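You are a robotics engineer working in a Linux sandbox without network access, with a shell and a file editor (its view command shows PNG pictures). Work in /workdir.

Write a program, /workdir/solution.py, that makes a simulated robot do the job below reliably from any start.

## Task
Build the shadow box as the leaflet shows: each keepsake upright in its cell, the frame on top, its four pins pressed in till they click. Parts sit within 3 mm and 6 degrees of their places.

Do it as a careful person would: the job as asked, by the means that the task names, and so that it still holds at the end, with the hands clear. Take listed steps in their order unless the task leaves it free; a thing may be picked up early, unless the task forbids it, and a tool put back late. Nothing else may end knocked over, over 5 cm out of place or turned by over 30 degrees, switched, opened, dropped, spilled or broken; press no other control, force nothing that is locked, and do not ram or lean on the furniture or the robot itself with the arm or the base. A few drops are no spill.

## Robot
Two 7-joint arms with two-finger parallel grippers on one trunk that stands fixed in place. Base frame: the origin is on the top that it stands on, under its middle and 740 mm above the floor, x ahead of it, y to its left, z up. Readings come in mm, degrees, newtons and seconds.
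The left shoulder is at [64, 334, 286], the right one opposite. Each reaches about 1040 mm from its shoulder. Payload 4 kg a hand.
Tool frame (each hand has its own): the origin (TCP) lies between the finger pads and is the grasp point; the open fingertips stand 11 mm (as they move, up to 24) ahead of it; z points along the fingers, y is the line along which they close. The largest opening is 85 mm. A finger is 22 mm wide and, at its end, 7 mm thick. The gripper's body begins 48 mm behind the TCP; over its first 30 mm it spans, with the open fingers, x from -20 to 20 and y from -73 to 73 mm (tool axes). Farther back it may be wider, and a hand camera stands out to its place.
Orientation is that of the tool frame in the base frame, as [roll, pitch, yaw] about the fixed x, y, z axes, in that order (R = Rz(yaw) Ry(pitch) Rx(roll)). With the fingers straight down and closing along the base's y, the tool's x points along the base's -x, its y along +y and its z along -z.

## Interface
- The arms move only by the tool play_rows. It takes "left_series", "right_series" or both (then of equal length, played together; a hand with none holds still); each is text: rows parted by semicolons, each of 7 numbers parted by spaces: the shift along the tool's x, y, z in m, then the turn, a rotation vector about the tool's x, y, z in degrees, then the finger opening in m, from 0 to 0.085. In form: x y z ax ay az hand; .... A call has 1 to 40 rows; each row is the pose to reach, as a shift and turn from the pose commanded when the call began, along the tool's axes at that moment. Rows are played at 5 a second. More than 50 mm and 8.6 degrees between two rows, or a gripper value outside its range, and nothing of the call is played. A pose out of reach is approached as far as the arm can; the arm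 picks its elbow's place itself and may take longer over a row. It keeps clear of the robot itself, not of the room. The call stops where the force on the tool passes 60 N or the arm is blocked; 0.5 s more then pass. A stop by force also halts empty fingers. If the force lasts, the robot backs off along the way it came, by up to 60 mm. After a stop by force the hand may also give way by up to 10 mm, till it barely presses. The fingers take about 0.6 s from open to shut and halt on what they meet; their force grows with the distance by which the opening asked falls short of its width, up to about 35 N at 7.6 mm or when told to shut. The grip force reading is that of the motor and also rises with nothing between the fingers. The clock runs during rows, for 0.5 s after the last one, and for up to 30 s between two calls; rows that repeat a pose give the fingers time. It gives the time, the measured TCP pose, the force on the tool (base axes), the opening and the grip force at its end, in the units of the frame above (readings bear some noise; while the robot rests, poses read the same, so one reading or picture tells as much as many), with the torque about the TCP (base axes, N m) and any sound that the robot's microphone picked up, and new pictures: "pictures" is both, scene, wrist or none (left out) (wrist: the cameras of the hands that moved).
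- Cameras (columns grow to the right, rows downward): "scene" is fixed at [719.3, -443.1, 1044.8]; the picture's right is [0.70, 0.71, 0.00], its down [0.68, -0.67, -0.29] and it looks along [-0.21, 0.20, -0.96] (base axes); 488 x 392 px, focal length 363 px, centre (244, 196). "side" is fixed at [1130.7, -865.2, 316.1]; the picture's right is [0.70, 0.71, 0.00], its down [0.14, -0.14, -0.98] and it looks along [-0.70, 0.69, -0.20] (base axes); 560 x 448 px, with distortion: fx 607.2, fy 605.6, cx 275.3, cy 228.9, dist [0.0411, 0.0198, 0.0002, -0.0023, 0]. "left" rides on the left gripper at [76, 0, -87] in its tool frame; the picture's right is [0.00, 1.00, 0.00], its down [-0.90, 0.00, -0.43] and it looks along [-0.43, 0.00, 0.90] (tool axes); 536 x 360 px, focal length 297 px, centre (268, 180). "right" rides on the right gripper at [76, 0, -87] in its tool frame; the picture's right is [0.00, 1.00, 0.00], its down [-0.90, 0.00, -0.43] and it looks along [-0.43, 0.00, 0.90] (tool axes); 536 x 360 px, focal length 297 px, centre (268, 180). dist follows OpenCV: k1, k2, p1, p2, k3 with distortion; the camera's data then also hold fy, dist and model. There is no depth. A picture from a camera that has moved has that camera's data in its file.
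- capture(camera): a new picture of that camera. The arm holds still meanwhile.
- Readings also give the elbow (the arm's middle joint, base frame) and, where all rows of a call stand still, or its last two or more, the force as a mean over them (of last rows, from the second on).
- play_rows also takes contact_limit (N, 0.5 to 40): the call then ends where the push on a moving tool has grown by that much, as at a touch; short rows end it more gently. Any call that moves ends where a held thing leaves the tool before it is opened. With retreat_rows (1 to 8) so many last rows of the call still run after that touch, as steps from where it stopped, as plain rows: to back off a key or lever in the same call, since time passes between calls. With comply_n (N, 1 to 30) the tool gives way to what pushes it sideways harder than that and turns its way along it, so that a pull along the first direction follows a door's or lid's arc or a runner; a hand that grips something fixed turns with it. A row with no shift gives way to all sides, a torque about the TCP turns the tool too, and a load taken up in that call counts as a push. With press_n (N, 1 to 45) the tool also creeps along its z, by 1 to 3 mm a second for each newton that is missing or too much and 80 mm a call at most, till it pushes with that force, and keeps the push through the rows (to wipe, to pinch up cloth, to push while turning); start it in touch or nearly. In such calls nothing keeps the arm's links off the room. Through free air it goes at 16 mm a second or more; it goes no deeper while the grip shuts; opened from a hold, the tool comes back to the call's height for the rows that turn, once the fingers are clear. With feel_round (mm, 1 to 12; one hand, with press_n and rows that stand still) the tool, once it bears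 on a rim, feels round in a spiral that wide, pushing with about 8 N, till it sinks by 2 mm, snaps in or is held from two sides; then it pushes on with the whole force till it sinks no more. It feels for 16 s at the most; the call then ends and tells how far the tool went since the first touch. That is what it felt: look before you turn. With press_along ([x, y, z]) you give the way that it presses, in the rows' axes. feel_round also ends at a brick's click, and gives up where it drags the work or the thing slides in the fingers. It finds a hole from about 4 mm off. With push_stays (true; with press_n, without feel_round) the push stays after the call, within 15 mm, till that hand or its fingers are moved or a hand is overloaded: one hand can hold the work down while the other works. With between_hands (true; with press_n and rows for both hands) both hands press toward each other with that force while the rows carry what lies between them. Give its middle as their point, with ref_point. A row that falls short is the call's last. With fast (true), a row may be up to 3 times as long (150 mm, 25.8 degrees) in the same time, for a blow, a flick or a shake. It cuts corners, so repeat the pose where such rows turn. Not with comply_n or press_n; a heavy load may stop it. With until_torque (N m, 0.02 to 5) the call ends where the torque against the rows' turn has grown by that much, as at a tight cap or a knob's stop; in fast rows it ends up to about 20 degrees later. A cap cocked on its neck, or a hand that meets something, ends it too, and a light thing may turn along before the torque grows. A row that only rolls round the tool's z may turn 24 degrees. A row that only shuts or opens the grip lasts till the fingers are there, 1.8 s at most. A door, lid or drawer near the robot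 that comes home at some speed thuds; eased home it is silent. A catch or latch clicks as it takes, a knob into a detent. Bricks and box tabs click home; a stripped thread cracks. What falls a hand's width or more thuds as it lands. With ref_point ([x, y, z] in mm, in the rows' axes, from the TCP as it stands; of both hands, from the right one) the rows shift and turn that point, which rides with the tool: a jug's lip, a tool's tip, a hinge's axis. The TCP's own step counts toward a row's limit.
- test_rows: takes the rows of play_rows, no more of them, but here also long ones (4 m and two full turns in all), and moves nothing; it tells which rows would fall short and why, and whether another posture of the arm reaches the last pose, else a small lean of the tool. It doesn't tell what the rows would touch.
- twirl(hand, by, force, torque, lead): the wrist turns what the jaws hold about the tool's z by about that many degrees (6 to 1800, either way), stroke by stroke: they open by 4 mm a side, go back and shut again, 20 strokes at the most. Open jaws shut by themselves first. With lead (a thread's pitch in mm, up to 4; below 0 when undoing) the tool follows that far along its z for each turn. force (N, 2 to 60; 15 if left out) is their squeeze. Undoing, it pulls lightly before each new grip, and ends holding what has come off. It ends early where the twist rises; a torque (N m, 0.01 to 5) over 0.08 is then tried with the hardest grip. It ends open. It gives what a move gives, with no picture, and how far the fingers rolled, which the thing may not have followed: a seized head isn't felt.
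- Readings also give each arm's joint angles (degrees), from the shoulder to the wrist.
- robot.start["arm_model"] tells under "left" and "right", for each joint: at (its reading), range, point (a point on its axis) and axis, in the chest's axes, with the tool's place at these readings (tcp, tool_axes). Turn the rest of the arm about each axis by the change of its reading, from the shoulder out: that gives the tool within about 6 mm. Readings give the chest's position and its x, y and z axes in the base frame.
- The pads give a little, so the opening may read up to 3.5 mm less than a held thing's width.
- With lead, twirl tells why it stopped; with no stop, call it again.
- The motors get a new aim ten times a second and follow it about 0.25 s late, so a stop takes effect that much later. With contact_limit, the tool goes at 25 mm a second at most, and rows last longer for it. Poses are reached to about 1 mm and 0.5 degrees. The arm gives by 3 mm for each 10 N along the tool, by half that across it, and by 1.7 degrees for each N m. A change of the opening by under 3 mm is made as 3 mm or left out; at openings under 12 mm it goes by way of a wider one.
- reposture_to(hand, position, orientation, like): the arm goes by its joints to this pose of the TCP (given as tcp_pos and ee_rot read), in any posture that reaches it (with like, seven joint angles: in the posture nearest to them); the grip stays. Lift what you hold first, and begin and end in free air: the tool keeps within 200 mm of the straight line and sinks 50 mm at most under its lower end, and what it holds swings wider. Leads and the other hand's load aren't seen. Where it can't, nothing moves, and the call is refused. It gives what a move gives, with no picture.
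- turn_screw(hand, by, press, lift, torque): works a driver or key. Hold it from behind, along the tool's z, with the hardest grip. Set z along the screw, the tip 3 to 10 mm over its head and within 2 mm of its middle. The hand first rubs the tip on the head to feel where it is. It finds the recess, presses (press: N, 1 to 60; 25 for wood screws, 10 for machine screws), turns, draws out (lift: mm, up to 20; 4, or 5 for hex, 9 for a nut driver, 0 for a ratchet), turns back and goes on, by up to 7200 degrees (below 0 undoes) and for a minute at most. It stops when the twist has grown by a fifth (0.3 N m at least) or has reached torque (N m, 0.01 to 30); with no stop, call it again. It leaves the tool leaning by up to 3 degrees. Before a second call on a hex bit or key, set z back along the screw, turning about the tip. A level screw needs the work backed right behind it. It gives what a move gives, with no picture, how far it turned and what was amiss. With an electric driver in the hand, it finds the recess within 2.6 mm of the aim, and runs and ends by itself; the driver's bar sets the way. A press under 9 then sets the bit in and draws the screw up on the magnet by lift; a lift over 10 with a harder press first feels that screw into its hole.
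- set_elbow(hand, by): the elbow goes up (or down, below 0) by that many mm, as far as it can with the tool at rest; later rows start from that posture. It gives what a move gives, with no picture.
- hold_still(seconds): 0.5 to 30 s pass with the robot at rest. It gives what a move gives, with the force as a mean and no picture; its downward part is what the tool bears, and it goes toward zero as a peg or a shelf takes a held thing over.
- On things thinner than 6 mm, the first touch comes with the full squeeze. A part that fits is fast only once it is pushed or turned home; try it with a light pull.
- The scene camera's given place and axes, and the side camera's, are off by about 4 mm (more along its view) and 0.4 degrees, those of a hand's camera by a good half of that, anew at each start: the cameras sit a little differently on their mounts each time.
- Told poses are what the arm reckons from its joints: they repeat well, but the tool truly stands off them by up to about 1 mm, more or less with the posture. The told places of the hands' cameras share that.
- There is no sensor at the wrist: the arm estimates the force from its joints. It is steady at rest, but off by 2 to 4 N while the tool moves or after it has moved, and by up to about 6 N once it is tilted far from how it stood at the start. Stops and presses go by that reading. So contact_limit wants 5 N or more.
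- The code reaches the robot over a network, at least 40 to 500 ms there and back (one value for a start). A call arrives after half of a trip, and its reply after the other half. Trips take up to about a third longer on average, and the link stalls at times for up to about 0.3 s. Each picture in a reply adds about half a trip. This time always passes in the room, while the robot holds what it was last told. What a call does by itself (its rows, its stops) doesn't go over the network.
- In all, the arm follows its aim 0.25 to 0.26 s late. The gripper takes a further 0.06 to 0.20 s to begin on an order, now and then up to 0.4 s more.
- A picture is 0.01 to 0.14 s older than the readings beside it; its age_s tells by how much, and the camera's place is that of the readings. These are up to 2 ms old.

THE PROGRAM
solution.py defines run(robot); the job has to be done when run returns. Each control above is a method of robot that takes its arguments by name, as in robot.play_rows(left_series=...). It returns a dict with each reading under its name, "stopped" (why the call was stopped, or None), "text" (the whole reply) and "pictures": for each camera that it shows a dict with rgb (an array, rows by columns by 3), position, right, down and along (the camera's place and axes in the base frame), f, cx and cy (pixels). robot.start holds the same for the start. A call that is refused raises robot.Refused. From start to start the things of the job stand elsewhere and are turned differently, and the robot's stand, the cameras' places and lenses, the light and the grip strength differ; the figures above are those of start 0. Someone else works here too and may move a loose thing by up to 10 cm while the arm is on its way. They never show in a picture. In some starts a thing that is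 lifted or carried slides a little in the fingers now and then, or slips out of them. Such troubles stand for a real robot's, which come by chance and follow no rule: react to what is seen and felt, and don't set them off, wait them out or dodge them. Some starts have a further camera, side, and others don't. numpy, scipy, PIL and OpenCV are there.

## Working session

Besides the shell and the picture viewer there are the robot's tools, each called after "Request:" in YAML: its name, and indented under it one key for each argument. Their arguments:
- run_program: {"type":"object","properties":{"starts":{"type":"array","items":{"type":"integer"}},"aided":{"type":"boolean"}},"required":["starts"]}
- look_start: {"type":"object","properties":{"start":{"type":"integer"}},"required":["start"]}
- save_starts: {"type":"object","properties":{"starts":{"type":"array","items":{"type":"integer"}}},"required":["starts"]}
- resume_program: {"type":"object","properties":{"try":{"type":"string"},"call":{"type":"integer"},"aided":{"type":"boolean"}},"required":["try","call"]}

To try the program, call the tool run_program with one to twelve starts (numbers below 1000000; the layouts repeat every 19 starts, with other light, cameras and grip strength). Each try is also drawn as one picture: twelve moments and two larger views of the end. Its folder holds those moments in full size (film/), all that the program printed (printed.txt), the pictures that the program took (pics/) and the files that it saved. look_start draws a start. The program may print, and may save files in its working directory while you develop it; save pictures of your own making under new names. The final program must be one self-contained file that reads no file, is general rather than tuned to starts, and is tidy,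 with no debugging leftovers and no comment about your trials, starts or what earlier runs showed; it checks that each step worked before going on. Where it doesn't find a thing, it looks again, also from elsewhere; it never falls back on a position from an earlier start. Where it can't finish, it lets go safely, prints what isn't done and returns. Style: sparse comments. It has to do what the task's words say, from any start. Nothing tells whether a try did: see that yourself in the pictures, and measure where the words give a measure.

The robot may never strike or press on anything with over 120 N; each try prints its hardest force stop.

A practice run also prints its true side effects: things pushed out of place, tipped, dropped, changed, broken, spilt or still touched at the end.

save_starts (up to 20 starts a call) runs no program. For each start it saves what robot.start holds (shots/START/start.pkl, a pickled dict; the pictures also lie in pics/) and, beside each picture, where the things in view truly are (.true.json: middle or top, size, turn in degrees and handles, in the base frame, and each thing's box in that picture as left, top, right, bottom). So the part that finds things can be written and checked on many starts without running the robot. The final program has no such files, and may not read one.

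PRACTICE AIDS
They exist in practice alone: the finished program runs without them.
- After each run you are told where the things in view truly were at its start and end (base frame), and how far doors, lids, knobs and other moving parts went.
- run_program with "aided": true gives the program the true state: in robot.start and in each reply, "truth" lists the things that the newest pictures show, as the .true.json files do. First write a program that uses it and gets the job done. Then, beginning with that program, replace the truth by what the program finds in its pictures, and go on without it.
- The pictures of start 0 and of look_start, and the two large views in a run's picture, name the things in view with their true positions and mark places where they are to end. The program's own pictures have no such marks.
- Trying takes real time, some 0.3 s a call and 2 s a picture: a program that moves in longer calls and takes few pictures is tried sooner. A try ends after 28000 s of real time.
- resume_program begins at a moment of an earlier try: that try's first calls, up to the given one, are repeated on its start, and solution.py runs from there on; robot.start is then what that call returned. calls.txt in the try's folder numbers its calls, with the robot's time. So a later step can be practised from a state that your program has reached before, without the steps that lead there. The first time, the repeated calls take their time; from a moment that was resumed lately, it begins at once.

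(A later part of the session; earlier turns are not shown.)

```bash
cd /workdir && ls && wc -l src/*.py && cat build.py dev.py && cat src/a_geometry.py src/b_arm.py
```

```text
__pycache__
base.py
build.py
dev.py
exp.py
kin.py
lf.py
lg.py
lib.py
mont.py
ortho.py
pics
runs
shots
solution.py
src
src_ctx3
start0
t1.py
t2.py
t3.py
t4.py
t5.py
t6.py
tiles.pkl
trace.txt
tt.py
v
  125 src/a_geometry.py
  169 src/b_arm.py
  263 src/c_vision.py
  292 src/d_parts.py
  552 src/e_job.py
 1401 total
import sys,glob
parts=sorted(glob.glob('/workdir/src/*.py'))+sys.argv[1:]
open('/workdir/solution.py','w').write(''.join(open(p).read() for p in parts))


# ---- dev
import pickle
np.set_printoptions(precision=2, suppress=True, linewidth=200)
LOG = []
def info(T): return np.round([*T[:3, 3], yaw_of(T), tilt_of(T)], 2)
def keep(name, view):
    LOG.append(dict(name=name, rgb=view.rgb.astype(np.uint8), told=view.told, f=view.f, side=view.arm and view.arm.side,
        mount=view.arm and view.arm.mount, corr=view.arm and view.arm.correction, width=view.arm.width, gain=view.arm.gain))
    pickle.dump(LOG[-1], open('views.pkl', 'ab'))
    return view
def st(a, n=''):
    r = a.reply
    print(n, 't', r['time'], 'at', a.at[:3, 3], 'err', between(a.aim, a.at), 'F', a.force, 'w', a.width, r['stopped'], [l for l in r['text'].split('\n') if 'reach' in l or 'sound' in l or 'hear' in l])
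_read = Arm.read
def _traced(self, reply):
    _read(self, reply)
    self.ncall = getattr(self, 'ncall', 0) + 1
    extra = [l for l in reply['text'].split('\n') if l.split(':')[0].replace('left_', '').replace('right_', '') not in
             ('time', 'tcp_pos', 'ee_rot', 'force', 'moment', 'grip_width', 'grip_force', 'joint angles', 'elbow', 'chest position', 'chest axes', 'stops so far') and 'joints allow' not in l]
    open('trace.txt', 'a').write(f"{reply['time']} {self.side} at {self.at[:3,3]} rot {reply[self.side+'_ee_rot']} q {self.q} F {self.force} w {self.width} {extra}\n")
Arm.read = _traced
def log(*a): open('log.txt', 'a').write(' '.join(f'{x:.2f}' if isinstance(x, (float, np.floating)) else str(x) for x in a) + '\n')
def st(a, n=''):
    r = a.reply
    log('  ', n, 't', r['time'], 'at', a.at[:3, 3], 'err', between(a.aim, a.at), 'F', a.force, 'w', a.width, (r['stopped'] or '')[:70], [l[:90] for l in r['text'].split('\n') if 'reach' in l or 'sound' in l or 'hear' in l] or '')
class Counting:
    """dev: counts calls so that checkpoints can be resumed"""
    def __init__(self, robot, n=0): self.r, self.n = robot, n
    def __getattr__(self, k):
        v = getattr(self.r, k)
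        if k in ('start', 'Refused'): return v
        def f(**kw):
            self.n += 1
            return v(**kw)
        return f
def checkpoint(job, name):
    robot = job.robot
    job.robot = job.left.robot = job.right.robot = None
    d = dict(job.__dict__); d['left'], d['right'] = dict(job.left.__dict__), dict(job.right.__dict__); d['working'] = job.working.side
    d['views'] = {}
    d.pop('top')
    for s in ('left', 'right'): d[s].pop('reply'); d[s].pop('chain')
    pickle.dump((robot.n, d), open(f'cp_{name}.pkl', 'wb')); log('CHECKPOINT', name, 'call', robot.n)
    job.robot = job.left.robot = job.right.robot = robot
def restore(robot, run, name):
    import glob
    n, d = pickle.load(open(glob.glob(f'/workdir/runs/{run}*/cp_{name}.pkl')[0], 'rb'))
    job = Job.__new__(Job); job.__dict__.update(d); job.robot = Counting(robot, n)
    for s in ('left', 'right'):
        a = Arm.__new__(Arm); a.__dict__.update(d[s]); a.robot = job.robot; a.chain = Chain(robot.start, s); a.reply = robot.start; setattr(job, s, a)
    job.working = getattr(job, d['working']); job.views = {}
    for k, v in dict(board=None, source=None, top=CASE, height=RIM).items(): job.__dict__.setdefault(k, v)
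    job.top = FRAME if job.height > RIM else CASE
    return job
"""Builds the shadow box: dividers, nine keepsake tiles, the glazed frame and its four pins.

Lengths are in mm, angles in degrees, poses are 4x4 matrices in the robot's base frame.
"""
import re
from collections import namedtuple
from itertools import chain, product

import cv2
import numpy as np
from numpy.linalg import inv, norm
from scipy.ndimage import label, maximum_position
from scipy.spatial.transform import Rotation


class Setback(Exception):
    """Something went wrong that another try may mend."""


class Trouble(Exception):
    """A step that cannot be finished."""


# ---------------------------------------------------------------- geometry

def pose(position=(0, 0, 0), axes=np.eye(3)):
    T = np.eye(4)
    T[:3, :3], T[:3, 3] = axes, position
    return T


def shift(x=0., y=0., z=0.):
    return pose((x, y, z))


def turn(x=0., y=0., z=0.):
    return pose(axes=Rotation.from_rotvec([x, y, z], degrees=True).as_matrix())


def step(v):
    return shift(*v[:3]) @ turn(*v[3:6])


def between(A, B):
    """Shift and rotation vector that lead from pose A to pose B, in A's axes."""
    D = inv(A) @ B
    return np.r_[D[:3, 3], Rotation.from_matrix(D[:3, :3]).as_rotvec(degrees=True)]


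def apply(T, points):
    return np.asarray(points, float) @ T[:3, :3].T + T[:3, 3]


def raised(T, by):
    return shift(z=by) @ T


def at_height(T, z):
    return raised(T, z - T[2, 3])


def flat(x, y, z, yaw):
    return shift(x, y, z) @ turn(z=yaw)


def yaw_of(T):
    return np.degrees(np.arctan2(T[1, 0] - T[0, 1], T[0, 0] + T[1, 1]))


def tilt_of(T):
    return np.degrees(np.arccos(np.clip(T[2, 2], -1, 1)))


def levelled(T, z):
    return flat(T[0, 3], T[1, 3], z, yaw_of(T))


def apart(A, B):
    return norm(A[:2, 3] - B[:2, 3])


def wrap(angle, period=360.):
    return (angle + period / 2) % period - period / 2


def unit(v):
    return v / np.maximum(norm(v, axis=-1, keepdims=True), 1e-9)


def rectangle(width, height, x=0., y=0.):
    return np.array([[-1, -1], [1, -1], [1, 1], [-1, 1]]) * [width / 2, height / 2] + [x, y]


def disc(radius, x=0., y=0., sides=16):
    a = np.arange(sides) * 2 * np.pi / sides
    return np.c_[x + radius * np.cos(a), y + radius * np.sin(a)]


def lifted(polygon, z):
    return np.c_[polygon, np.full(len(polygon), z)]


def prism(polygon, low, high):
    return np.vstack([lifted(polygon, low), lifted(polygon, high)])


DOWN = np.diag([-1., 1., -1., 1.])


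def pointing(yaw, lean=0.):
    """Fingers down, camera toward yaw + 180; a positive lean swings the fingers to the camera's side."""
    return turn(z=yaw) @ DOWN @ turn(y=lean)


def fingertip(opening):
    """How far the fingertips stand ahead of the TCP."""
    return 24.3 - 57.15 * (1 - np.sqrt(1 - ((opening - 12) / 114.3) ** 2))


def finger_corners(opening):
    """Points up the outer corners of both fingers, in the tool frame."""
    profile = ([(8, 7.5, 0)] + [(11, 7.5, up) for up in range(3, 38, 2)]
               + [(7, 13, up) for up in np.arange(6.5, 38, 2)] + [(15, 33, 42), (20, 33, 70)])
    return np.array([(a * x, b * (opening / 2 + y), fingertip(opening) - up)
                     for (x, y, up), a, b in product(profile, (1, -1), (1, -1))])


# ---------------------------------------------------------------- arms

WRIST = 309.5
HAND = np.array([[0, 30, -25, 22], [0, -30, -25, 22], [70, 0, -100, 34],
                 [0, 0, -80, 40], [0, 0, -140, 45], [0, 0, -220, 46], [0, 0, -WRIST, 56]])


class Chain:
    """Kinematics of one arm, from the model that the robot gives at the start."""

    def __init__(self, start, side):
        model = start["arm_model"][side]
        chest = pose(start["chest position"], np.array(start["chest axes"]).T)
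        self.zero = np.array(model["at"])
        self.low, self.high = np.array(model["range"]).T
        self.points = apply(chest, model["point"])
        self.axes = unit(np.array(model["axis"]) @ chest[:3, :3].T)
        self.tool = chest @ pose(model["tcp"], np.array(model["tool_axes"]).T)

    def forward(self, q):
        turns = Rotation.from_rotvec(self.axes * np.radians(q - self.zero)[:, None]).as_matrix()
        T, points, axes = np.eye(4), [], []
        for point, axis, R in zip(self.points, self.axes, turns):
            points.append(apply(T, point))
            axes.append(T[:3, :3] @ axis)
            T = T @ pose(point - R @ point, R)
        return T @ self.tool, np.array(points), np.array(axes)

    def bearing(self, T):
        wrist = apply(T, (0, 0, -WRIST)) - self.points[0]
        return np.degrees(np.arctan2(wrist[1], wrist[0]))

    def inverse(self, T, swivel=0.):
        """Joint angles with the elbow up and the third joint at swivel, or None."""
        if not 240 < norm(apply(T, (0, 0, -WRIST)) - self.points[1]) < 734:
            return None
        q = np.array([self.bearing(T) * self.axes[0, 2], 30, swivel, 90, 0, 60, 0])
        q[6] = between(self.forward(q)[0], T)[5]
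        free = [0, 1, 3, 4, 5, 6]
        for _ in range(40):
            here, points, axes = self.forward(q)
            error = np.r_[(T - here)[:3, 3] / 300, Rotation.from_matrix((T @ inv(here))[:3, :3]).as_rotvec()]
            if np.abs(error).max() < 2e-3:
                return wrap(q)
            J = np.c_[np.cross(axes, here[:3, 3] - points) / 300, axes].T[:, free]
            d = np.linalg.solve(J.T @ J + 1e-4 * np.eye(6), J.T @ error)
            q[free] += np.degrees(d) * min(1, 0.5 / np.abs(d).max())
        return None

    def strain(self, T):
        """0 for an easy pose, more near a joint's end or a singular wrist, inf out of reach."""
        q = self.inverse(T)
        if q is None or not (14 < q[3] < 141 and 2 < q[5] < 112 and abs(q[4]) < 110 and abs(q[6]) < 168):
            return np.inf
        return (max(0, q[3] - 130) + max(0, 35 - q[3]) / 2 + max(0, 20 - q[5])
                + max(0, abs(q[6]) - 150) / 2 + max(0, abs(q[4]) - 45) / 5) / 10


class Arm:
    def __init__(self, robot, side):
        self.robot, self.side = robot, side
        self.chain = Chain(robot.start, side)
        self.read(robot.start)
        self.aim = self.at
        self.opening = min(85., self.width)
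        self.mount = inv(self.at) @ camera_pose(robot.start["pictures"][side])
        self.correction = np.eye(4)
        self.gain = np.ones(3, np.float32)

    def read(self, reply):
        side = self.side
        self.reply = reply
        axes = Rotation.from_euler("xyz", reply[side + "_ee_rot"], degrees=True).as_matrix()
        self.at = pose(reply[side + "_tcp_pos"], axes)
        self.width = reply[side + "_grip_width"]
        self.force = np.array(reply[side + "_force"])
        self.moment = np.array(reply[side + "_moment"])
        self.q = np.array(reply[side + "_joint angles"])

    def rows(self, way):
        return {self.side + "_series": "; ".join(
            " ".join(f"{v:.6f}" for v in [*between(self.aim, T) / [1e3, 1e3, 1e3, 1, 1, 1], opening / 1e3])
            for T, opening in way)}

    def play(self, poses, opening=None, **options):
        """One row for each pose. True if the last one was reached."""
        self.opening = self.opening if opening is None else float(np.clip(opening, 0, 85))
        for first in range(0, len(poses), 40):
            part = poses[first:first + 40]
            self.read(self.robot.play_rows(**self.rows([(T, self.opening) for T in part]), **options))
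            stopped = self.reply["stopped"] or ""
            if "on the row's line" in stopped:
                row = int(re.search(r"row (\d+)", stopped).group(1))
                A, B = ([self.aim] + part)[row - 1:row + 1]
                way = between(A, B)
                self.aim = A @ step(way * (between(A, self.at)[:3] @ way[:3]) / max(way[:3] @ way[:3], 1e-3))
            elif stopped or "out of reach" in self.reply["text"]:
                self.aim = self.at
            else:
                self.aim = part[-1]
                continue
            return False
        return True

    def line(self, goal, start=None, stride=30., swing=7.):
        start = self.aim if start is None else start
        d = between(start, goal)
        n = max(1, int(np.ceil(max(norm(d[:3]) / stride, norm(d[3:]) / swing))))
        return [start @ step(d * k / n) for k in range(1, n + 1)]

    def move(self, goal, opening=None, stride=30., **options):
        return self.play(self.line(goal, stride=stride), opening, **options)

    def grip(self, opening):
        self.play([self.aim] * 3, opening)
        return self.width

    def route(self, goal, height, start=None, q=None):
        """Up, across and down, turning the way that keeps the last joint in its range."""
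        start, q = (self.aim, self.q) if start is None else (start, q)
        A, B = (at_height(T, max(height, T[2, 3])) for T in (start, goal))
        target = self.chain.inverse(goal)
        yaws = [yaw_of(T @ DOWN) for T in (A, B)]
        leans = [between(np.eye(4), T @ inv(pointing(yaw))) for T, yaw in zip((A, B), yaws)]
        spin = wrap(yaws[1] - yaws[0])
        if target is not None:
            sense = self.chain.axes[0, 2]
            expected = sense * (target[[0, 4, 6]].sum() - q[[0, 4, 6]].sum() + 0.7 * q[2])
            spin += 360 * round((expected - spin) / 360)
        n = int(np.ceil(max(1, norm((B - A)[:3, 3]) / 38, (abs(spin) + norm((leans[1] - leans[0])[3:])) / 8)))
        across = []
        for t in np.arange(1, n + 1) / n:
            axes = turn(*(leans[0] * (1 - t) + leans[1] * t)[3:]) @ pointing(yaws[0] + spin * t)
            across.append(shift(*(A * (1 - t) + B * t)[:3, 3]) @ axes)
        up = self.line(A, start) if A[2, 3] > start[2, 3] + 1 else []
        return up + across + (self.line(goal, B) if B[2, 3] > goal[2, 3] + 1 else [])

    def travel(self, goal, height=0., opening=None):
        if not self.play(self.route(goal, height), opening):
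            raise Setback(f"the {self.side} hand did not get where it was sent")
        self.aim = self.aim @ step(0.25 * between(self.aim, self.at))

    def reaches(self, goals, height, opening):
        """Asks the robot whether it can go to these poses in turn."""
        way, start, q = [], self.aim, self.q
        for goal in goals:
            way += self.route(goal, height, start, q)[-2::-4][::-1] + [goal]
            start, q = goal, self.chain.inverse(goal)
        text = self.robot.test_rows(**self.rows([(T, opening) for T in way[:40]]))["text"]
        if "every row is in reach" not in text: log('  test_rows', text[:300])
        return "every row is in reach" in text

    def reposture(self, goal):
        q = self.chain.inverse(goal)
        angles = Rotation.from_matrix(goal[:3, :3]).as_euler("xyz", degrees=True)
        self.read(self.robot.reposture_to(hand=self.side, position=goal[:3, 3].tolist(),
                                          orientation=angles.tolist(), like=q.tolist()))
        self.aim = self.at if self.reply["stopped"] else goal

    def look(self):
        picture = self.robot.capture(camera=self.side)["pictures"][self.side]
        return View(picture, self)

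    def camera_on(self, point, distance, axes, row=130):
        """Tool pose with these axes that shows the point in the given row of the picture."""
        seen = apply(self.mount, unit(np.array([0, (row - 180) / 297, 1])) * distance)
        return shift(*(np.asarray(point) - apply(axes, seen))) @ axes
```

```bash
cd /workdir && cat src/c_vision.py
```

```text
# ---------------------------------------------------------------- pictures

def camera_pose(picture):
    u, _, vt = np.linalg.svd(np.c_[picture["right"], picture["down"], picture["along"]])
    return pose(picture["position"], u @ vt)


def gripper_blocks(opening):
    """Convex blocks round the fingers, in the tool frame."""
    tip, gap = fingertip(opening), opening / 2
    blocks = []
    for s in (1, -1):
        blocks.append(prism(rectangle(24, 9, 0, s * (gap + 3.5)), tip - 39, tip + 0.5))
        blocks.append(np.vstack([lifted(rectangle(17, 12, 0, s * (gap + 7)), tip - 17),
                                 lifted(rectangle(30, 26, 0, s * (gap + 15)), tip - 45)]))
        blocks.append(np.vstack([lifted(rectangle(41, 18, 0, s * (gap + 6)), tip - 38),
                                 lifted(rectangle(41, 70, 0, s * 40), -62)]))
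    return blocks


class View:
    def __init__(self, picture, arm):
        self.rgb = picture["rgb"].astype(np.float32)
        self.f = picture["f"]
        self.centre = np.array([picture["cx"], picture["cy"]]) - 0.5
        self.told = camera_pose(picture)
        self.arm = arm
        self.free = np.zeros(self.rgb.shape[:2], np.uint8)
        self.free[3:-3, 3:-3] = 1
        self.tool = self.told @ inv(arm.mount)
        for block in gripper_blocks(arm.width):
            self.hide(apply(self.tool, block))

    @property
    def pose(self):
        return self.told @ self.arm.correction

    @property
    def gain(self):
        return self.arm.gain

    def colours(self, points):
        """Balanced colours at the points, and which of them are in sight."""
        uv = self.project(points)[None]
        return sample(self.rgb, uv)[0] * self.gain, sample(self.free, uv, cv2.INTER_NEAREST)[0] > 0

    def project(self, points):
        p = apply(inv(self.pose), points)
        return self.centre + self.f * p[..., :2] / np.maximum(p[..., 2:], 1)

    def point_at(self, uv, z):
        """Where the ray through a pixel meets the level z."""
        eye, ray = self.pose[:3, 3], self.pose[:3, :3] @ np.r_[(uv - self.centre) / self.f, 1]
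        return eye + ray * (z - eye[2]) / min(ray[2], -0.05)

    def hull(self, points):
        return cv2.convexHull(np.round(self.project(points)).clip(-9999, 9999).astype(np.int32))

    def hide(self, points, mask=None, margin=3):
        mask = self.free if mask is None else mask
        hull = self.hull(points)
        cv2.fillConvexPoly(mask, hull, 0)
        cv2.polylines(mask, [hull], True, 0, 2 * margin + 1)

    def overhead(self, image, grid, z):
        """The image as it would lie on the level z, and where it is known."""
        uv = self.project(np.dstack([grid, np.full(grid.shape[:2], z)]))
        return sample(image, uv), sample(self.free, uv, cv2.INTER_NEAREST) > 0


def sample(image, uv, how=cv2.INTER_LINEAR):
    if not uv.size:
        return np.zeros(uv.shape[:2] + image.shape[2:], image.dtype)
    uv = uv.astype(np.float32)
    return cv2.remap(image, uv[..., 0], uv[..., 1], how)


def alike(rgb, colour, spread=1.):
    """1 for the same colour, falling toward 0 sooner with hue than with brightness."""
    d = np.log(np.maximum(rgb, 0) + 12) - np.log(np.float32(colour) + 12)
    level = d.mean(-1, keepdims=True)
    return np.exp(-(((d - level) ** 2).sum(-1) / 0.15 ** 2 + level[..., 0] ** 2 / 0.45 ** 2) / (2 * spread ** 2))


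def inside(polygon, spacing=1., margin=0.7):
    grid = np.array(list(product(np.arange(-30, 30.1, spacing), repeat=2)))
    return grid[[cv2.pointPolygonTest(np.float32(polygon), tuple(p), True) > margin for p in grid]]


def edges_of(polygon, z, spacing, outward=1, margin=0.):
    """Rows of point, tangent and outward normal along the sides of an anticlockwise polygon."""
    rows = []
    for a, b in zip(polygon, np.roll(polygon, -1, 0)):
        length, (tx, ty) = norm(b - a), unit(b - a)
        n = max(1, int((length - 2 * margin) / spacing))
        for s in margin + (np.arange(n) + 0.5) / n * (length - 2 * margin):
            rows.append([a[0] + tx * s, a[1] + ty * s, z, tx, ty, 0, outward * ty, -outward * tx, 0])
    return np.array(rows)


def facing(edges, eye):
    """Whether the upright face below each edge shows from the eye."""
    return ((eye - edges[:, :3]) * edges[:, 6:]).sum(1) > 0


def sighted(points, block, eye):
    """The points as an eye that looks at the block sees them, in mm at the block's distance."""
    ahead = block.mean(0) - eye
    right = unit(np.cross(ahead, [0.3, 0.9, 0.1]))
    p = (points - eye) @ np.c_[right, np.cross(unit(ahead), right), unit(ahead)]
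    return np.float32(norm(ahead) * p[:, :2] / np.maximum(p[:, 2:], 1))


def beside(edges, block, eye):
    """Those edges that do not overlap the block as the eye sees them."""
    hull = cv2.convexHull(sighted(block, block, eye))
    return edges[[cv2.pointPolygonTest(hull, p.tolist(), True) < -0.8 for p in sighted(edges[:, :3], block, eye)]]


def silhouette(block, eye, spacing=2.5):
    """The outline of a convex block as the eye sees it, in rows like those of edges_of."""
    corners = block[cv2.convexHull(sighted(block, block, eye), returnPoints=False)[:, 0]]
    rows = []
    for a, b in zip(corners, np.roll(corners, -1, 0)):
        normal = unit(np.cross(b - a, a - eye))
        normal *= np.sign(normal @ (a - block.mean(0)))
        n = int(norm(np.cross(b - a, unit(a - eye))) / spacing + 0.7)
        n = max(n, 3) if n else 0
        rows += [[*(a + (b - a) * (k + 1) / (n + 1)), *unit(b - a), *normal] for k in range(n)]
    return np.reshape(rows, (-1, 9))


class Marks:
    """Where one picture shows the edges of a part, searched across each edge near pose T."""

    def __init__(self, view, part, T, reach):
        self.view = view
        edges = part.outline(apply(inv(T), view.pose[:3, 3]), reach)
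        free = view.free.copy()
        for block in part.blocks:
            view.hide(apply(T, block), free, 2)
        uv = view.project(apply(T, edges[:, :3]))
        along, outward = (view.project(apply(T, edges[:, :3] + 0.1 * edges[:, k:k + 3])) - uv for k in (3, 6))
        along = unit(along)
        across = along[:, ::-1] * [1, -1]
        across *= np.sign((across * outward).sum(1))[:, None]
        ends = uv[:, None] + across[:, None] * np.array([-1, 0, 1])[:, None] * min(reach, 3)
        seen = sample(free, ends, cv2.INTER_NEAREST).all(1)
        self.points, uv, along, self.across = edges[seen, :3], uv[seen], along[seen], across[seen]
        self.uv, self.strength = uv, np.zeros(len(uv))
        if not len(uv):
            return
        offsets = np.arange(-reach - 2.5, reach + 1.01, 0.25)
        line = uv[:, None] + offsets[:, None] * self.across[:, None]
        profile = sum(sample(view.rgb, line + s * along[:, None], cv2.INTER_CUBIC) for s in (-1, 0, 1)) / 3
        profile *= view.gain
        drop, offsets = part.edge(profile[:, :-12], profile[:, 6:-6], profile[:, 12:]), offsets[9:-3]
        drop *= sample(free, line, cv2.INTER_NEAREST)[:, 9:-3]
        best = (drop * (1 - 0.3 * (offsets / reach) ** 2))[:, 1:-1].argmax(1) + 1
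        a, b, c = (drop[np.arange(len(uv)), best + k] for k in (-1, 0, 1))
        found = offsets[best] + 0.25 * np.clip((a - c) / np.minimum(2 * (a - 2 * b + c), -1e-6), -1, 1)
        self.uv = uv + found[:, None] * self.across
        self.strength = np.clip(b / part.contrast - 0.5, 0, 1)

    def errors(self, T):
        """Misfit in pixels, and its slopes for a step of the part and for a step of the camera."""
        M = inv(self.view.pose) @ T
        p = apply(M, self.points)
        error = ((self.view.project(apply(T, self.points)) - self.uv) * self.across).sum(1)
        slope = np.c_[self.across, -(self.across * p[:, :2]).sum(1) / p[:, 2]] * self.view.f / p[:, 2:]
        own = slope @ M[:3, :3]
        return (error, np.c_[own, np.radians(np.cross(self.points, own))],
                -np.c_[slope, np.radians(np.cross(p, slope))])


PIXEL_NOISE = 0.5


def robust(error, strength, reach):
    return strength / (1 + (error / (0.25 * reach)) ** 2) / PIXEL_NOISE ** 2


class Fit:
    """Pose of a part that best matches its edges in the views; slack is how far each axis may give."""

    def __init__(self, part, views, guess, slack, reaches=(8, 4, 2, 2)):
        T, stiffness = guess, np.diag(1 / np.square(slack))
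        for reach in reaches:
            marks = [Marks(view, part, T, reach) for view in views]
            strength = np.concatenate([m.strength for m in marks])
            for _ in range(4):
                error, J = (np.concatenate(x) for x in zip(*(m.errors(T)[:2] for m in marks)))
                weighted = J.T * robust(error, strength, reach)
                H = weighted @ J + stiffness
                T = T @ step(np.linalg.solve(H, stiffness @ between(T, guess) - weighted @ error))
        self.pose, self.marks = T, marks
        self.points = np.concatenate([m.points for m in marks])
        self.matched = strength * (np.abs(error) < 0.8)
        self.count = self.matched.sum()
        self.share = self.count / max(len(error), 1)
        self.doubt = np.sqrt(np.diag(inv(H)))

    def share_where(self, chosen):
        return self.matched[chosen].sum() / max(chosen.sum(), 3)


def calibrate(arm, part, views, T):
    """Finds how the hand camera really sits, from views of one part that stands level."""
    slack = np.r_[20, 20, 0.5, 0.02, 0.02, 5, 3, 3, 3, 0.4, 0.4, 0.4, [0.3, 0.3, 0.3, 0.04, 0.04, 0.04] * len(views)]
    stiffness, guess = np.diag(1 / slack ** 2), T
    for reach in (8, 4, 2, 2):
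        marks = [Marks(view, part, T, reach) for view in views]
        for _ in range(4):
            H, g = stiffness.copy(), np.zeros(len(slack))
            g[:12] = stiffness[:12, :12] @ np.r_[between(T, guess), between(arm.correction, np.eye(4))]
            for k, m in enumerate(marks):
                error, of_part, of_camera = m.errors(T)
                J = np.zeros((len(error), len(slack)))
                J[:, :6], J[:, 6:12], J[:, 12 + 6 * k:18 + 6 * k] = of_part, of_camera, of_camera
                weighted = J.T * robust(error, m.strength, reach)
                H += weighted @ J
                g -= weighted @ error
            d = np.linalg.solve(H, g)
            T, arm.correction = T @ step(d[:6]), arm.correction @ step(d[6:12])
    return T


def area_grid(box, size):
    x0, x1, y0, y1 = box
    return np.dstack(np.meshgrid(np.arange(x0, x1, size), np.arange(y0, y1, size)))


def search(part, views, box, z, size, yaws, keep=3):
    """Level poses in the box at which the part's outline lies best on edges of its tone."""
    grid = area_grid(box, size)
    edges = part.outline(np.array([0, 0, 1e4]), 8)
    total, known = np.zeros(grid.shape, np.float32), np.zeros(grid.shape[:2], np.float32)
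    for view in views:
        tone, seen = view.overhead(part.tone(view.rgb * view.gain), grid, z)
        tone = cv2.GaussianBlur(tone, (0, 0), 0.8)
        slope = np.dstack([cv2.Sobel(tone, cv2.CV_32F, *d, scale=0.25) for d in ((1, 0), (0, 1))])
        seen = cv2.erode(seen.astype(np.uint8), np.ones((3, 3)))
        total += slope / (norm(slope, axis=2, keepdims=True) + part.contrast) * seen[..., None]
        known += seen
    total /= np.maximum(known, 1)[..., None]
    half = int(norm(edges[:, :2], axis=1).max() / size) + 2
    best, best_yaw = np.full(known.shape, -1.), np.zeros(known.shape)
    for yaw in yaws:
        R = turn(z=yaw)
        column, row = (np.round(apply(R, edges[:, :3])[:, :2] / size).astype(int) + half).T
        kernel = np.zeros((2 * half + 1, 2 * half + 1, 2), np.float32)
        np.add.at(kernel, (row, column), -apply(R, edges[:, 6:])[:, :2] / len(edges))
        score = sum(cv2.filter2D(total[..., k], -1, kernel[..., k], borderType=cv2.BORDER_CONSTANT) for k in (0, 1))
        best_yaw[score > best] = yaw
        best = np.maximum(best, score)
    found = []
    for _ in range(keep):
        row, column = np.unravel_index(best.argmax(), best.shape)
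        found.append(flat(*grid[row, column], z, best_yaw[row, column]))
        cv2.circle(best, (int(column), int(row)), int(12 / size), -1, -1)
    return found
```

```bash
cd /workdir && cat src/d_parts.py
```

```text
# ---------------------------------------------------------------- the kit

RIM = 36.
FLOOR = 6.
HOLES = rectangle(186, 162)
GROOVE_X, GROOVE_Y = 29.5, 25.5
LONG, SHORT, RACK_TOP = 181, 157, 30.
BENCH = (40, 960, -460, 160)
WALL = 32.
BOARD_TOP, BAR_TOP = 8., 31.
CELLS = [shift(x, y, FLOOR + 2.5 - RIM) for y in (51, 0, -51) for x in (-59, 0, 59)]
Grasp = namedtuple("Grasp", "pose width cost")


class Part:
    """The tone falls across the outline, going outward; blocks hide what lies behind them."""
    contrast, blocks = 14., []

    def edge(self, deep, inner, outer):
        return self.tone(inner) - self.tone(outer)


class Painted(Part):
    contrast, colour, probes = 10., None, []

    def tone(self, rgb):
        return 60 * alike(rgb, self.colour, 1.3)

    def edge(self, deep, inner, outer):
        return norm(inner - outer, axis=-1) * np.minimum(1, 1.5 * alike(deep, self.colour, 1.5))

    def likeness(self, views, T):
        """How well the part's colours lie where this pose puts them."""
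        scores = []
        for view, (paint, points) in product(views, self.probes):
            colours, seen = view.colours(apply(T, points))
            if seen.mean() > 0.3:
                scores.append(alike(colours[seen], paint, 1.5).mean())
        return np.mean(scores) if scores else 0.


class Case(Part):
    """Origin in the middle of the rim's top."""
    rim = np.vstack([edges_of(rectangle(198, 174), 0, 4, 1, 3), edges_of(rectangle(174, 150), 0, 4, -1, 3)])
    holes = np.vstack([edges_of(disc(2.25, x, y, 12), 0, 9, -1) for x, y in HOLES])
    colour = (198, 163, 110)

    def outline(self, eye, reach):
        rim = self.rim[~facing(self.rim, eye) | (eye[2] > 1e3)]
        return np.vstack([rim, self.holes]) if reach < 4 else rim

    def tone(self, rgb):
        return rgb @ np.float32([1, 0, -0.35])

    def balance(self, views, T):
        """Factors on red, green and blue that give the rim its true colour."""
        points = apply(T, edges_of(rectangle(189, 165), 0, 4, 1, 12)[:, :3])
        colours = np.vstack([colours[seen] for colours, seen in (view.colours(points) for view in views)])
        return np.float32(self.colour / np.median(colours, 0))


class Divider(Part):
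    """Origin in the middle of the top edge; shows is how much of its height can be seen."""

    def __init__(self, length, shows=26.):
        self.length = length
        self.body = np.vstack([prism(rectangle(length, 3), -shows, -2.5), lifted(rectangle(length - 5, 3), 0)])

    def outline(self, eye, reach):
        return silhouette(self.body, eye, 4)

    def tone(self, rgb):
        return -np.minimum(rgb[..., 1], 120)


def standing_dividers(view, box):
    """Length and pose of each divider whose face shows in a slanted view."""
    strip, found, lines = Divider(140, 18), [], []
    for guess in search(strip, [view], box, RACK_TOP, 1.5, range(-90, 90, 2), 40):
        if any(abs(between(T, guess)[1]) < 7 and apart(T, guess) < 100 for T in lines):
            continue
        lines.append(guess)
        fit = max((Fit(strip, [view], guess @ shift(y=y), [1, 10, .1, .1, .1, 3]) for y in (-6, 0, 6)),
                  key=lambda f: f.count)
        s = np.arange(-160, 160, 0.5)
        green = sample(view.rgb[..., 1], view.project(apply(fit.pose, np.c_[s, 0 * s, 0 * s - 5]))[None])[0]
        dark = np.uint8(green < np.median(green[np.abs(s) < 60]) + 25)
        runs = label(cv2.morphologyEx(dark[None], cv2.MORPH_CLOSE, np.ones((1, 21)))[0])[0]
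        span = s[(runs == runs[len(s) // 2]) & (runs > 0)]
        for length in (LONG, SHORT):
            if fit.share > 0.6 and abs(len(span) / 2 - length) < 8:
                whole = Fit(Divider(length, 18), [view], fit.pose @ shift(span.mean()), [3, 2, .1, .1, .1, 1], (4, 2, 2))
                if whole.share > 0.7 and all(apart(whole.pose, T) > 10 for _, T in found):
                    found.append((length, whole.pose))
    return found


class Tile(Painted):
    """Origin in the middle of the plate's top, y toward the top of the keepsake.

    Each hold gives the way the jaws close (0 along x, 90 along y), the grip's middle in x and y,
    the keepsake's width there and the fingertips' height over the plate. The first is the firmest.
    """
    plate = prism(rectangle(54, 46), -2.5, 0)

    def __init__(self, name, colour, height, holds, shape, faces):
        self.name, self.colour, self.height = name, colour, height
        self.grasps = []
        for (rank, (way, x, y, width, tip)), flip, lean in product(enumerate(holds), (0, 180), range(-40, 41, 10)):
            over = max(tip, 2.5 + 8 * abs(np.sin(np.radians(lean))))
            G = shift(x, y, over) @ pointing(90 + way + flip, lean) @ shift(z=-fingertip(width))
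            self.grasps.append(Grasp(G, width, rank + (lean / 20) ** 2))
        self.shape = np.array(shape, float)
        self.blocks = [prism(self.shape, 0, height)]
        self.probes = [(paint, lifted(inside(polygon), z)) for paint, z, polygon in faces]

    def outline(self, eye, reach):
        return silhouette(self.plate, eye)

    def match(self, views, guess, slack, reaches=(8, 4, 2, 2)):
        fit = Fit(self, views, guess, slack, reaches)
        ways = [(self.likeness(views, T), T) for T in (fit.pose, fit.pose @ turn(z=180))]
        fit.likeness, fit.pose = max(ways, key=lambda way: way[0])
        fit.score = fit.likeness * min(fit.share, fit.count / (30 * len(views)))
        return fit

    def spot(self, view, box, levels, size, slack):
        """Best match in the box, starting from level poses at the given heights."""
        guesses = [T for z in levels for T in search(self, [view], box, z, size, range(0, 180, 6), 2)]
        return max((self.match([view], T @ turn(z=a), slack) for T in guesses for a in (0, 90)), key=lambda f: f.score)


def fall(cell, grasp, width):
    """How far above the floor a tile must be let go for the opened fingers to stay clear of the walls."""
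    corners = apply(grasp, finger_corners(width + 4))
    over_wall = apply(cell, corners[(np.abs(corners[:, :2]) > [27.2, 23.2]).any(1)])
    tops = np.where((np.abs(over_wall[:, :2]) > [86, 74]).any(1), 0, WALL - RIM)
    return max(0, (tops - over_wall[:, 2]).max() + 0.5)


class Board(Part):
    """The board that the tiles come on, with the bar for the pins; origin in the middle of its top."""
    body = prism(rectangle(250, 284), -BOARD_TOP, 0)
    tone = Case.tone

    def outline(self, eye, reach):
        return silhouette(self.body, eye, 6)


class Frame(Painted):
    """Origin in the middle of the top face. Under the rails, a lip of 3 mm fits into the case."""
    colour, thickness = (88, 50, 33), 12.
    body = prism(rectangle(198, 174), -thickness, 0)
    rails = ([prism(rectangle(198, 16, 0, y), -12, 0) for y in (79, -79)]
             + [prism(rectangle(16, 174, x), -12, 0) for x in (91, -91)])

    def __init__(self):
        self.grasps = [Grasp(turn(z=90 * k) @ shift(0, 91 if k % 2 else 79, -8) @ turn(z=flip) @ shift(-12)
                             @ pointing(0, 18) @ shift(z=-fingertip(16)), 16, k % 2)
                       for k, flip in product(range(4), (0, 180))]
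        self.probes = [(self.colour, side) for side in np.array_split(edges_of(rectangle(183, 159), 0, 4)[:, :3], 8)]

    def outline(self, eye, reach):
        edges = silhouette(self.body, eye, 4)
        return np.vstack([edges, Case.holes]) if reach < 4 else edges


def lathed(*rings):
    return np.vstack([lifted(disc(radius, sides=20), z) for radius, z in rings])


class Pin(Part):
    """Origin under the middle of the head, z toward its dome. Of a standing pin only the head shows."""
    contrast = 5.
    head = lathed((6.5, 0), (6.5, 9.5), (5.2, 11), (2.5, 12))
    shaft = lathed((1.9, 0), (1.9, -16), (1.3, -18), (0.5, -19))

    def __init__(self, standing):
        self.standing = standing
        self.bodies = [self.head] if standing else [self.head, self.shaft]

    def outline(self, eye, reach):
        head = silhouette(self.head, eye, 1.5)
        if self.standing:
            return head
        return np.vstack([beside(head, self.shaft, eye), beside(silhouette(self.shaft, eye, 0.8), self.head, eye)])

    def tone(self, rgb):
        return np.minimum(0.55 * rgb[..., 1] - rgb[..., 2], 18)

    def overlap(self, view, brass, T):
        """How well the pin at this pose covers the brass that shows round it."""
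        drawn, near = np.zeros((2, *brass.shape), np.uint8)
        for body in self.bodies:
            cv2.fillConvexPoly(drawn, np.int32(16 * cv2.convexHull(np.float32(view.project(apply(T, body))))), 1, shift=4)
        cv2.fillConvexPoly(near, view.hull(T[:3, 3] + prism(disc(20), -6, 6)), 1)
        return (drawn & brass).sum() / max(((drawn & view.free) | (near & brass)).sum(), 1)


def pin_grasps(standing, inserting):
    """Grasps in the axes of a pin. One that lies is inserted from a grasp that leans toward its tip."""
    def fingers(along, across, yaw, lean, width):
        clearance = 0.8 + 8 * abs(np.sin(np.radians(lean)))
        tips = shift(0, 0, clearance + 0.7) if standing else inv(lying((0, 0, 6.5), 0)) @ shift(along, across, clearance)
        return tips @ pointing(yaw, lean) @ shift(z=-fingertip(width))

    if standing:
        return [Grasp(fingers(0, 0, yaw, lean, 13), 13, abs(lean) / 15) for yaw, lean in product(range(0, 360, 30), (0, -10, -20, 10))]
    if inserting:
        return [Grasp(fingers(along, 0, 0, -18, 13), 13, abs(along) / 3) for along in (0, -2, 2, 4)]
    leans = (0, 10, -10, 20, -20)
    return ([Grasp(fingers(along, 0, yaw, lean, 13), 13, abs(along) / 4 + abs(lean) / 10)
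             for along, yaw, lean in product((0, 4, -4, 8, -8), (0, 180), leans)]
            + [Grasp(fingers(9, across, yaw, lean, 31), 31, 3 + abs(across) / 4 + abs(lean) / 10)
               for across, yaw, lean in product((0, 4, -4, 6, -6), (90, 270), leans)])


def heading_of(pin):
    return np.degrees(np.arctan2(-pin[1, 2], -pin[0, 2]))


def lying(point, heading):
    """Pose of a pin with the middle of its head at the point and its tip toward the heading; x is up."""
    return flat(*point, heading) @ turn(y=-90) @ shift(z=-5.5)


def brass_in(view):
    brass = np.uint8(LYING.tone(view.rgb * view.gain) > 6)
    return cv2.morphologyEx(brass, cv2.MORPH_CLOSE, np.ones((3, 3))) & view.free


def pins_in(view, box, level):
    """Fits of the pins that show in the box, the best first; level gives the height of what is under a point."""
    brass = brass_in(view)
    depth = cv2.distanceTransform(brass, cv2.DIST_L2, 5)
    blobs, count = label(brass)
    found = []
    for row, column in maximum_position(cv2.GaussianBlur(depth, (0, 0), 1.5), blobs, range(1, count + 1)):
        uv = np.array([column, row])
        low, high = view.point_at(uv, level(view.point_at(uv, 12)) + 6.5), view.point_at(uv, BAR_TOP + 6)
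        radius = depth[row, column] * apply(inv(view.pose), low)[2] / view.f
        if not (2.8 < radius < 11 and box[0] < low[0] < box[1] and box[2] < low[1] < box[3]):
            continue
        guess = max((lying(low, heading) for heading in range(0, 360, 15)), key=lambda T: LYING.overlap(view, brass, T))
        ways, fits = [(LYING, guess, [.3, 3, 3, 10, 1, .1])], []
        if level(high) == BAR_TOP:
            ways.append((STANDING, shift(*high[:2], BAR_TOP), [3, 3, .3, .1, .1, .1]))
        for pin, T, slack in ways:
            fit = Fit(pin, [view], T, slack, (4, 3, 2, 2))
            fit.part, fit.score = pin, pin.overlap(view, brass, fit.pose)
            fits.append(fit)
        found.append(max(fits, key=lambda f: f.score))
    return sorted((fit for fit in found if fit.score > 0.4), key=lambda f: -f.score)


def star_point(k):
    a = np.radians(90 + 72 * k + np.array([-25, 0, 25]))
    return np.c_[np.cos(a), np.sin(a)] * [[8], [15], [8]]


WHITE, RED, BLACK = (185, 172, 158), (135, 32, 28), (22, 19, 17)
TILES = [
    Tile("lighthouse", (34, 48, 90), 19.5, [(0, 0, -3, 19, 3), (90, 0, -0.3, 39.5, 4)], [(-9.5, -20), (9.5, -20), (7.7, 10), (0, 19.5), (-7.7, 10)],
         [(WHITE, 18.5, rectangle(8, 6, 0, -16.5)), (RED, 18, rectangle(8, 6, 0, -9.5)),
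          (WHITE, 17.3, rectangle(8, 6, 0, -2.4)), (RED, 16.7, rectangle(8, 6, 0, 5)),
          (BLACK, 14, rectangle(5, 6, 0, 13))]),
    Tile("star", (84, 51, 94), 15.5, [(0, 0, 3, 28.5, 7), (90, 0, 1.4, 27.1, 7)], [star_point(k)[1] for k in range(5)],
         [((205, 160, 40), 15.5, star_point(k)) for k in range(5)]),
    Tile("boat", (31, 79, 72), 16.5, [(0, 0, -6, 25.6, 8), (90, -1.5, 0.4, 33.3, 8)], [(-9, -16.3), (9, -16.3), (12.8, -8), (-2.8, 17), (-12.8, -8)],
         [(WHITE, 16.5, [(-10, -8), (11, -8), (-2.8, 17)]), ((58, 35, 23), 16.5, rectangle(18, 8, 0, -12))]),
    Tile("compass", (31, 29, 26), 14.5, [(0, 0, 0, 26, 6), (90, 0, 2.5, 31, 3.5)], np.vstack([disc(13), rectangle(6, 5, 0, 15.5)]),
         [((205, 192, 165), 14.5, rectangle(4, 9, -6, 0)), ((205, 192, 165), 14.5, rectangle(4, 9, 6, 0)),
          ((150, 28, 24), 14.5, [(-2.8, 0.3), (2.8, 0.3), (0, 8)]), ((105, 63, 7), 10, rectangle(5, 5, 0, 15.7)),
          ((32, 40, 62), 14.5, [(2.8, -0.3), (-2.8, -0.3), (0, -8)])]),
    Tile("heart", (195, 103, 116), 16.5, [(0, 0, 3, 26, 8), (90, 0, -1, 26, 8)],
         [(0, -14), (13, 2), (12, 9), (7, 12), (-7, 12), (-12, 9), (-13, 2)],
         [((165, 42, 38), 16.5, polygon) for polygon in (disc(3, 9, 8), disc(3, -9, 8), [(0, -14), (4, -8), (-4, -8)])]),
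    Tile("bottle", (161, 122, 29), 18.5, [(0, 0, -4, 18, 3), (90, 0, -0.5, 39, 4)], [(-9, -20), (9, -20), (9, 4), (4.3, 19), (-4.3, 19), (-9, 4)],
         [((42, 76, 46), 17, rectangle(10, 20, 0, -8)), ((131, 88, 47), 13, rectangle(6, 4.5, 0, 16.5)),
          ((42, 76, 46), 17, rectangle(10, 5, 0, -16))]),
    Tile("house", (42, 73, 30), 17.5, [(0, 0, 1, 26, 8), (90, 0, 0.3, 30.7, 8)], [(-10, -15), (10, -15), (13, 3), (0, 15.7), (-13, 3)],
         [(RED, 17.5, [(-13, 3), (13, 3), (0, 15.7)]), (WHITE, 17.5, rectangle(20, 7, 0, -0.5)),
          ((40, 56, 106), 17.5, rectangle(5.5, 11, 0, -9.5))]),
    Tile("photo", (142, 59, 21), 15.5, [(90, 0, 0, 24, 7), (0, 0, 0, 38, 7)], rectangle(38, 24),
         [((50, 78, 40), 15.5, rectangle(34, 4, 0, -8.7)), ((85, 112, 140), 15.5, rectangle(18, 4.5, 7, 8)),
          ((58, 60, 66), 15.5, rectangle(22, 5, 0, -4.5))]),
    Tile("spool", (190, 172, 158), 21.5, [(0, 0, 0, 24, 8), (90, 0, 0, 24, 10)], disc(12),
         [((205, 172, 123), 21.5, disc(4.5, x, y)) for x, y in disc(7, sides=4)]),
]
CASE, BOARD, FRAME, LYING, STANDING = Case(), Board(), Frame(), Pin(False), Pin(True)
```

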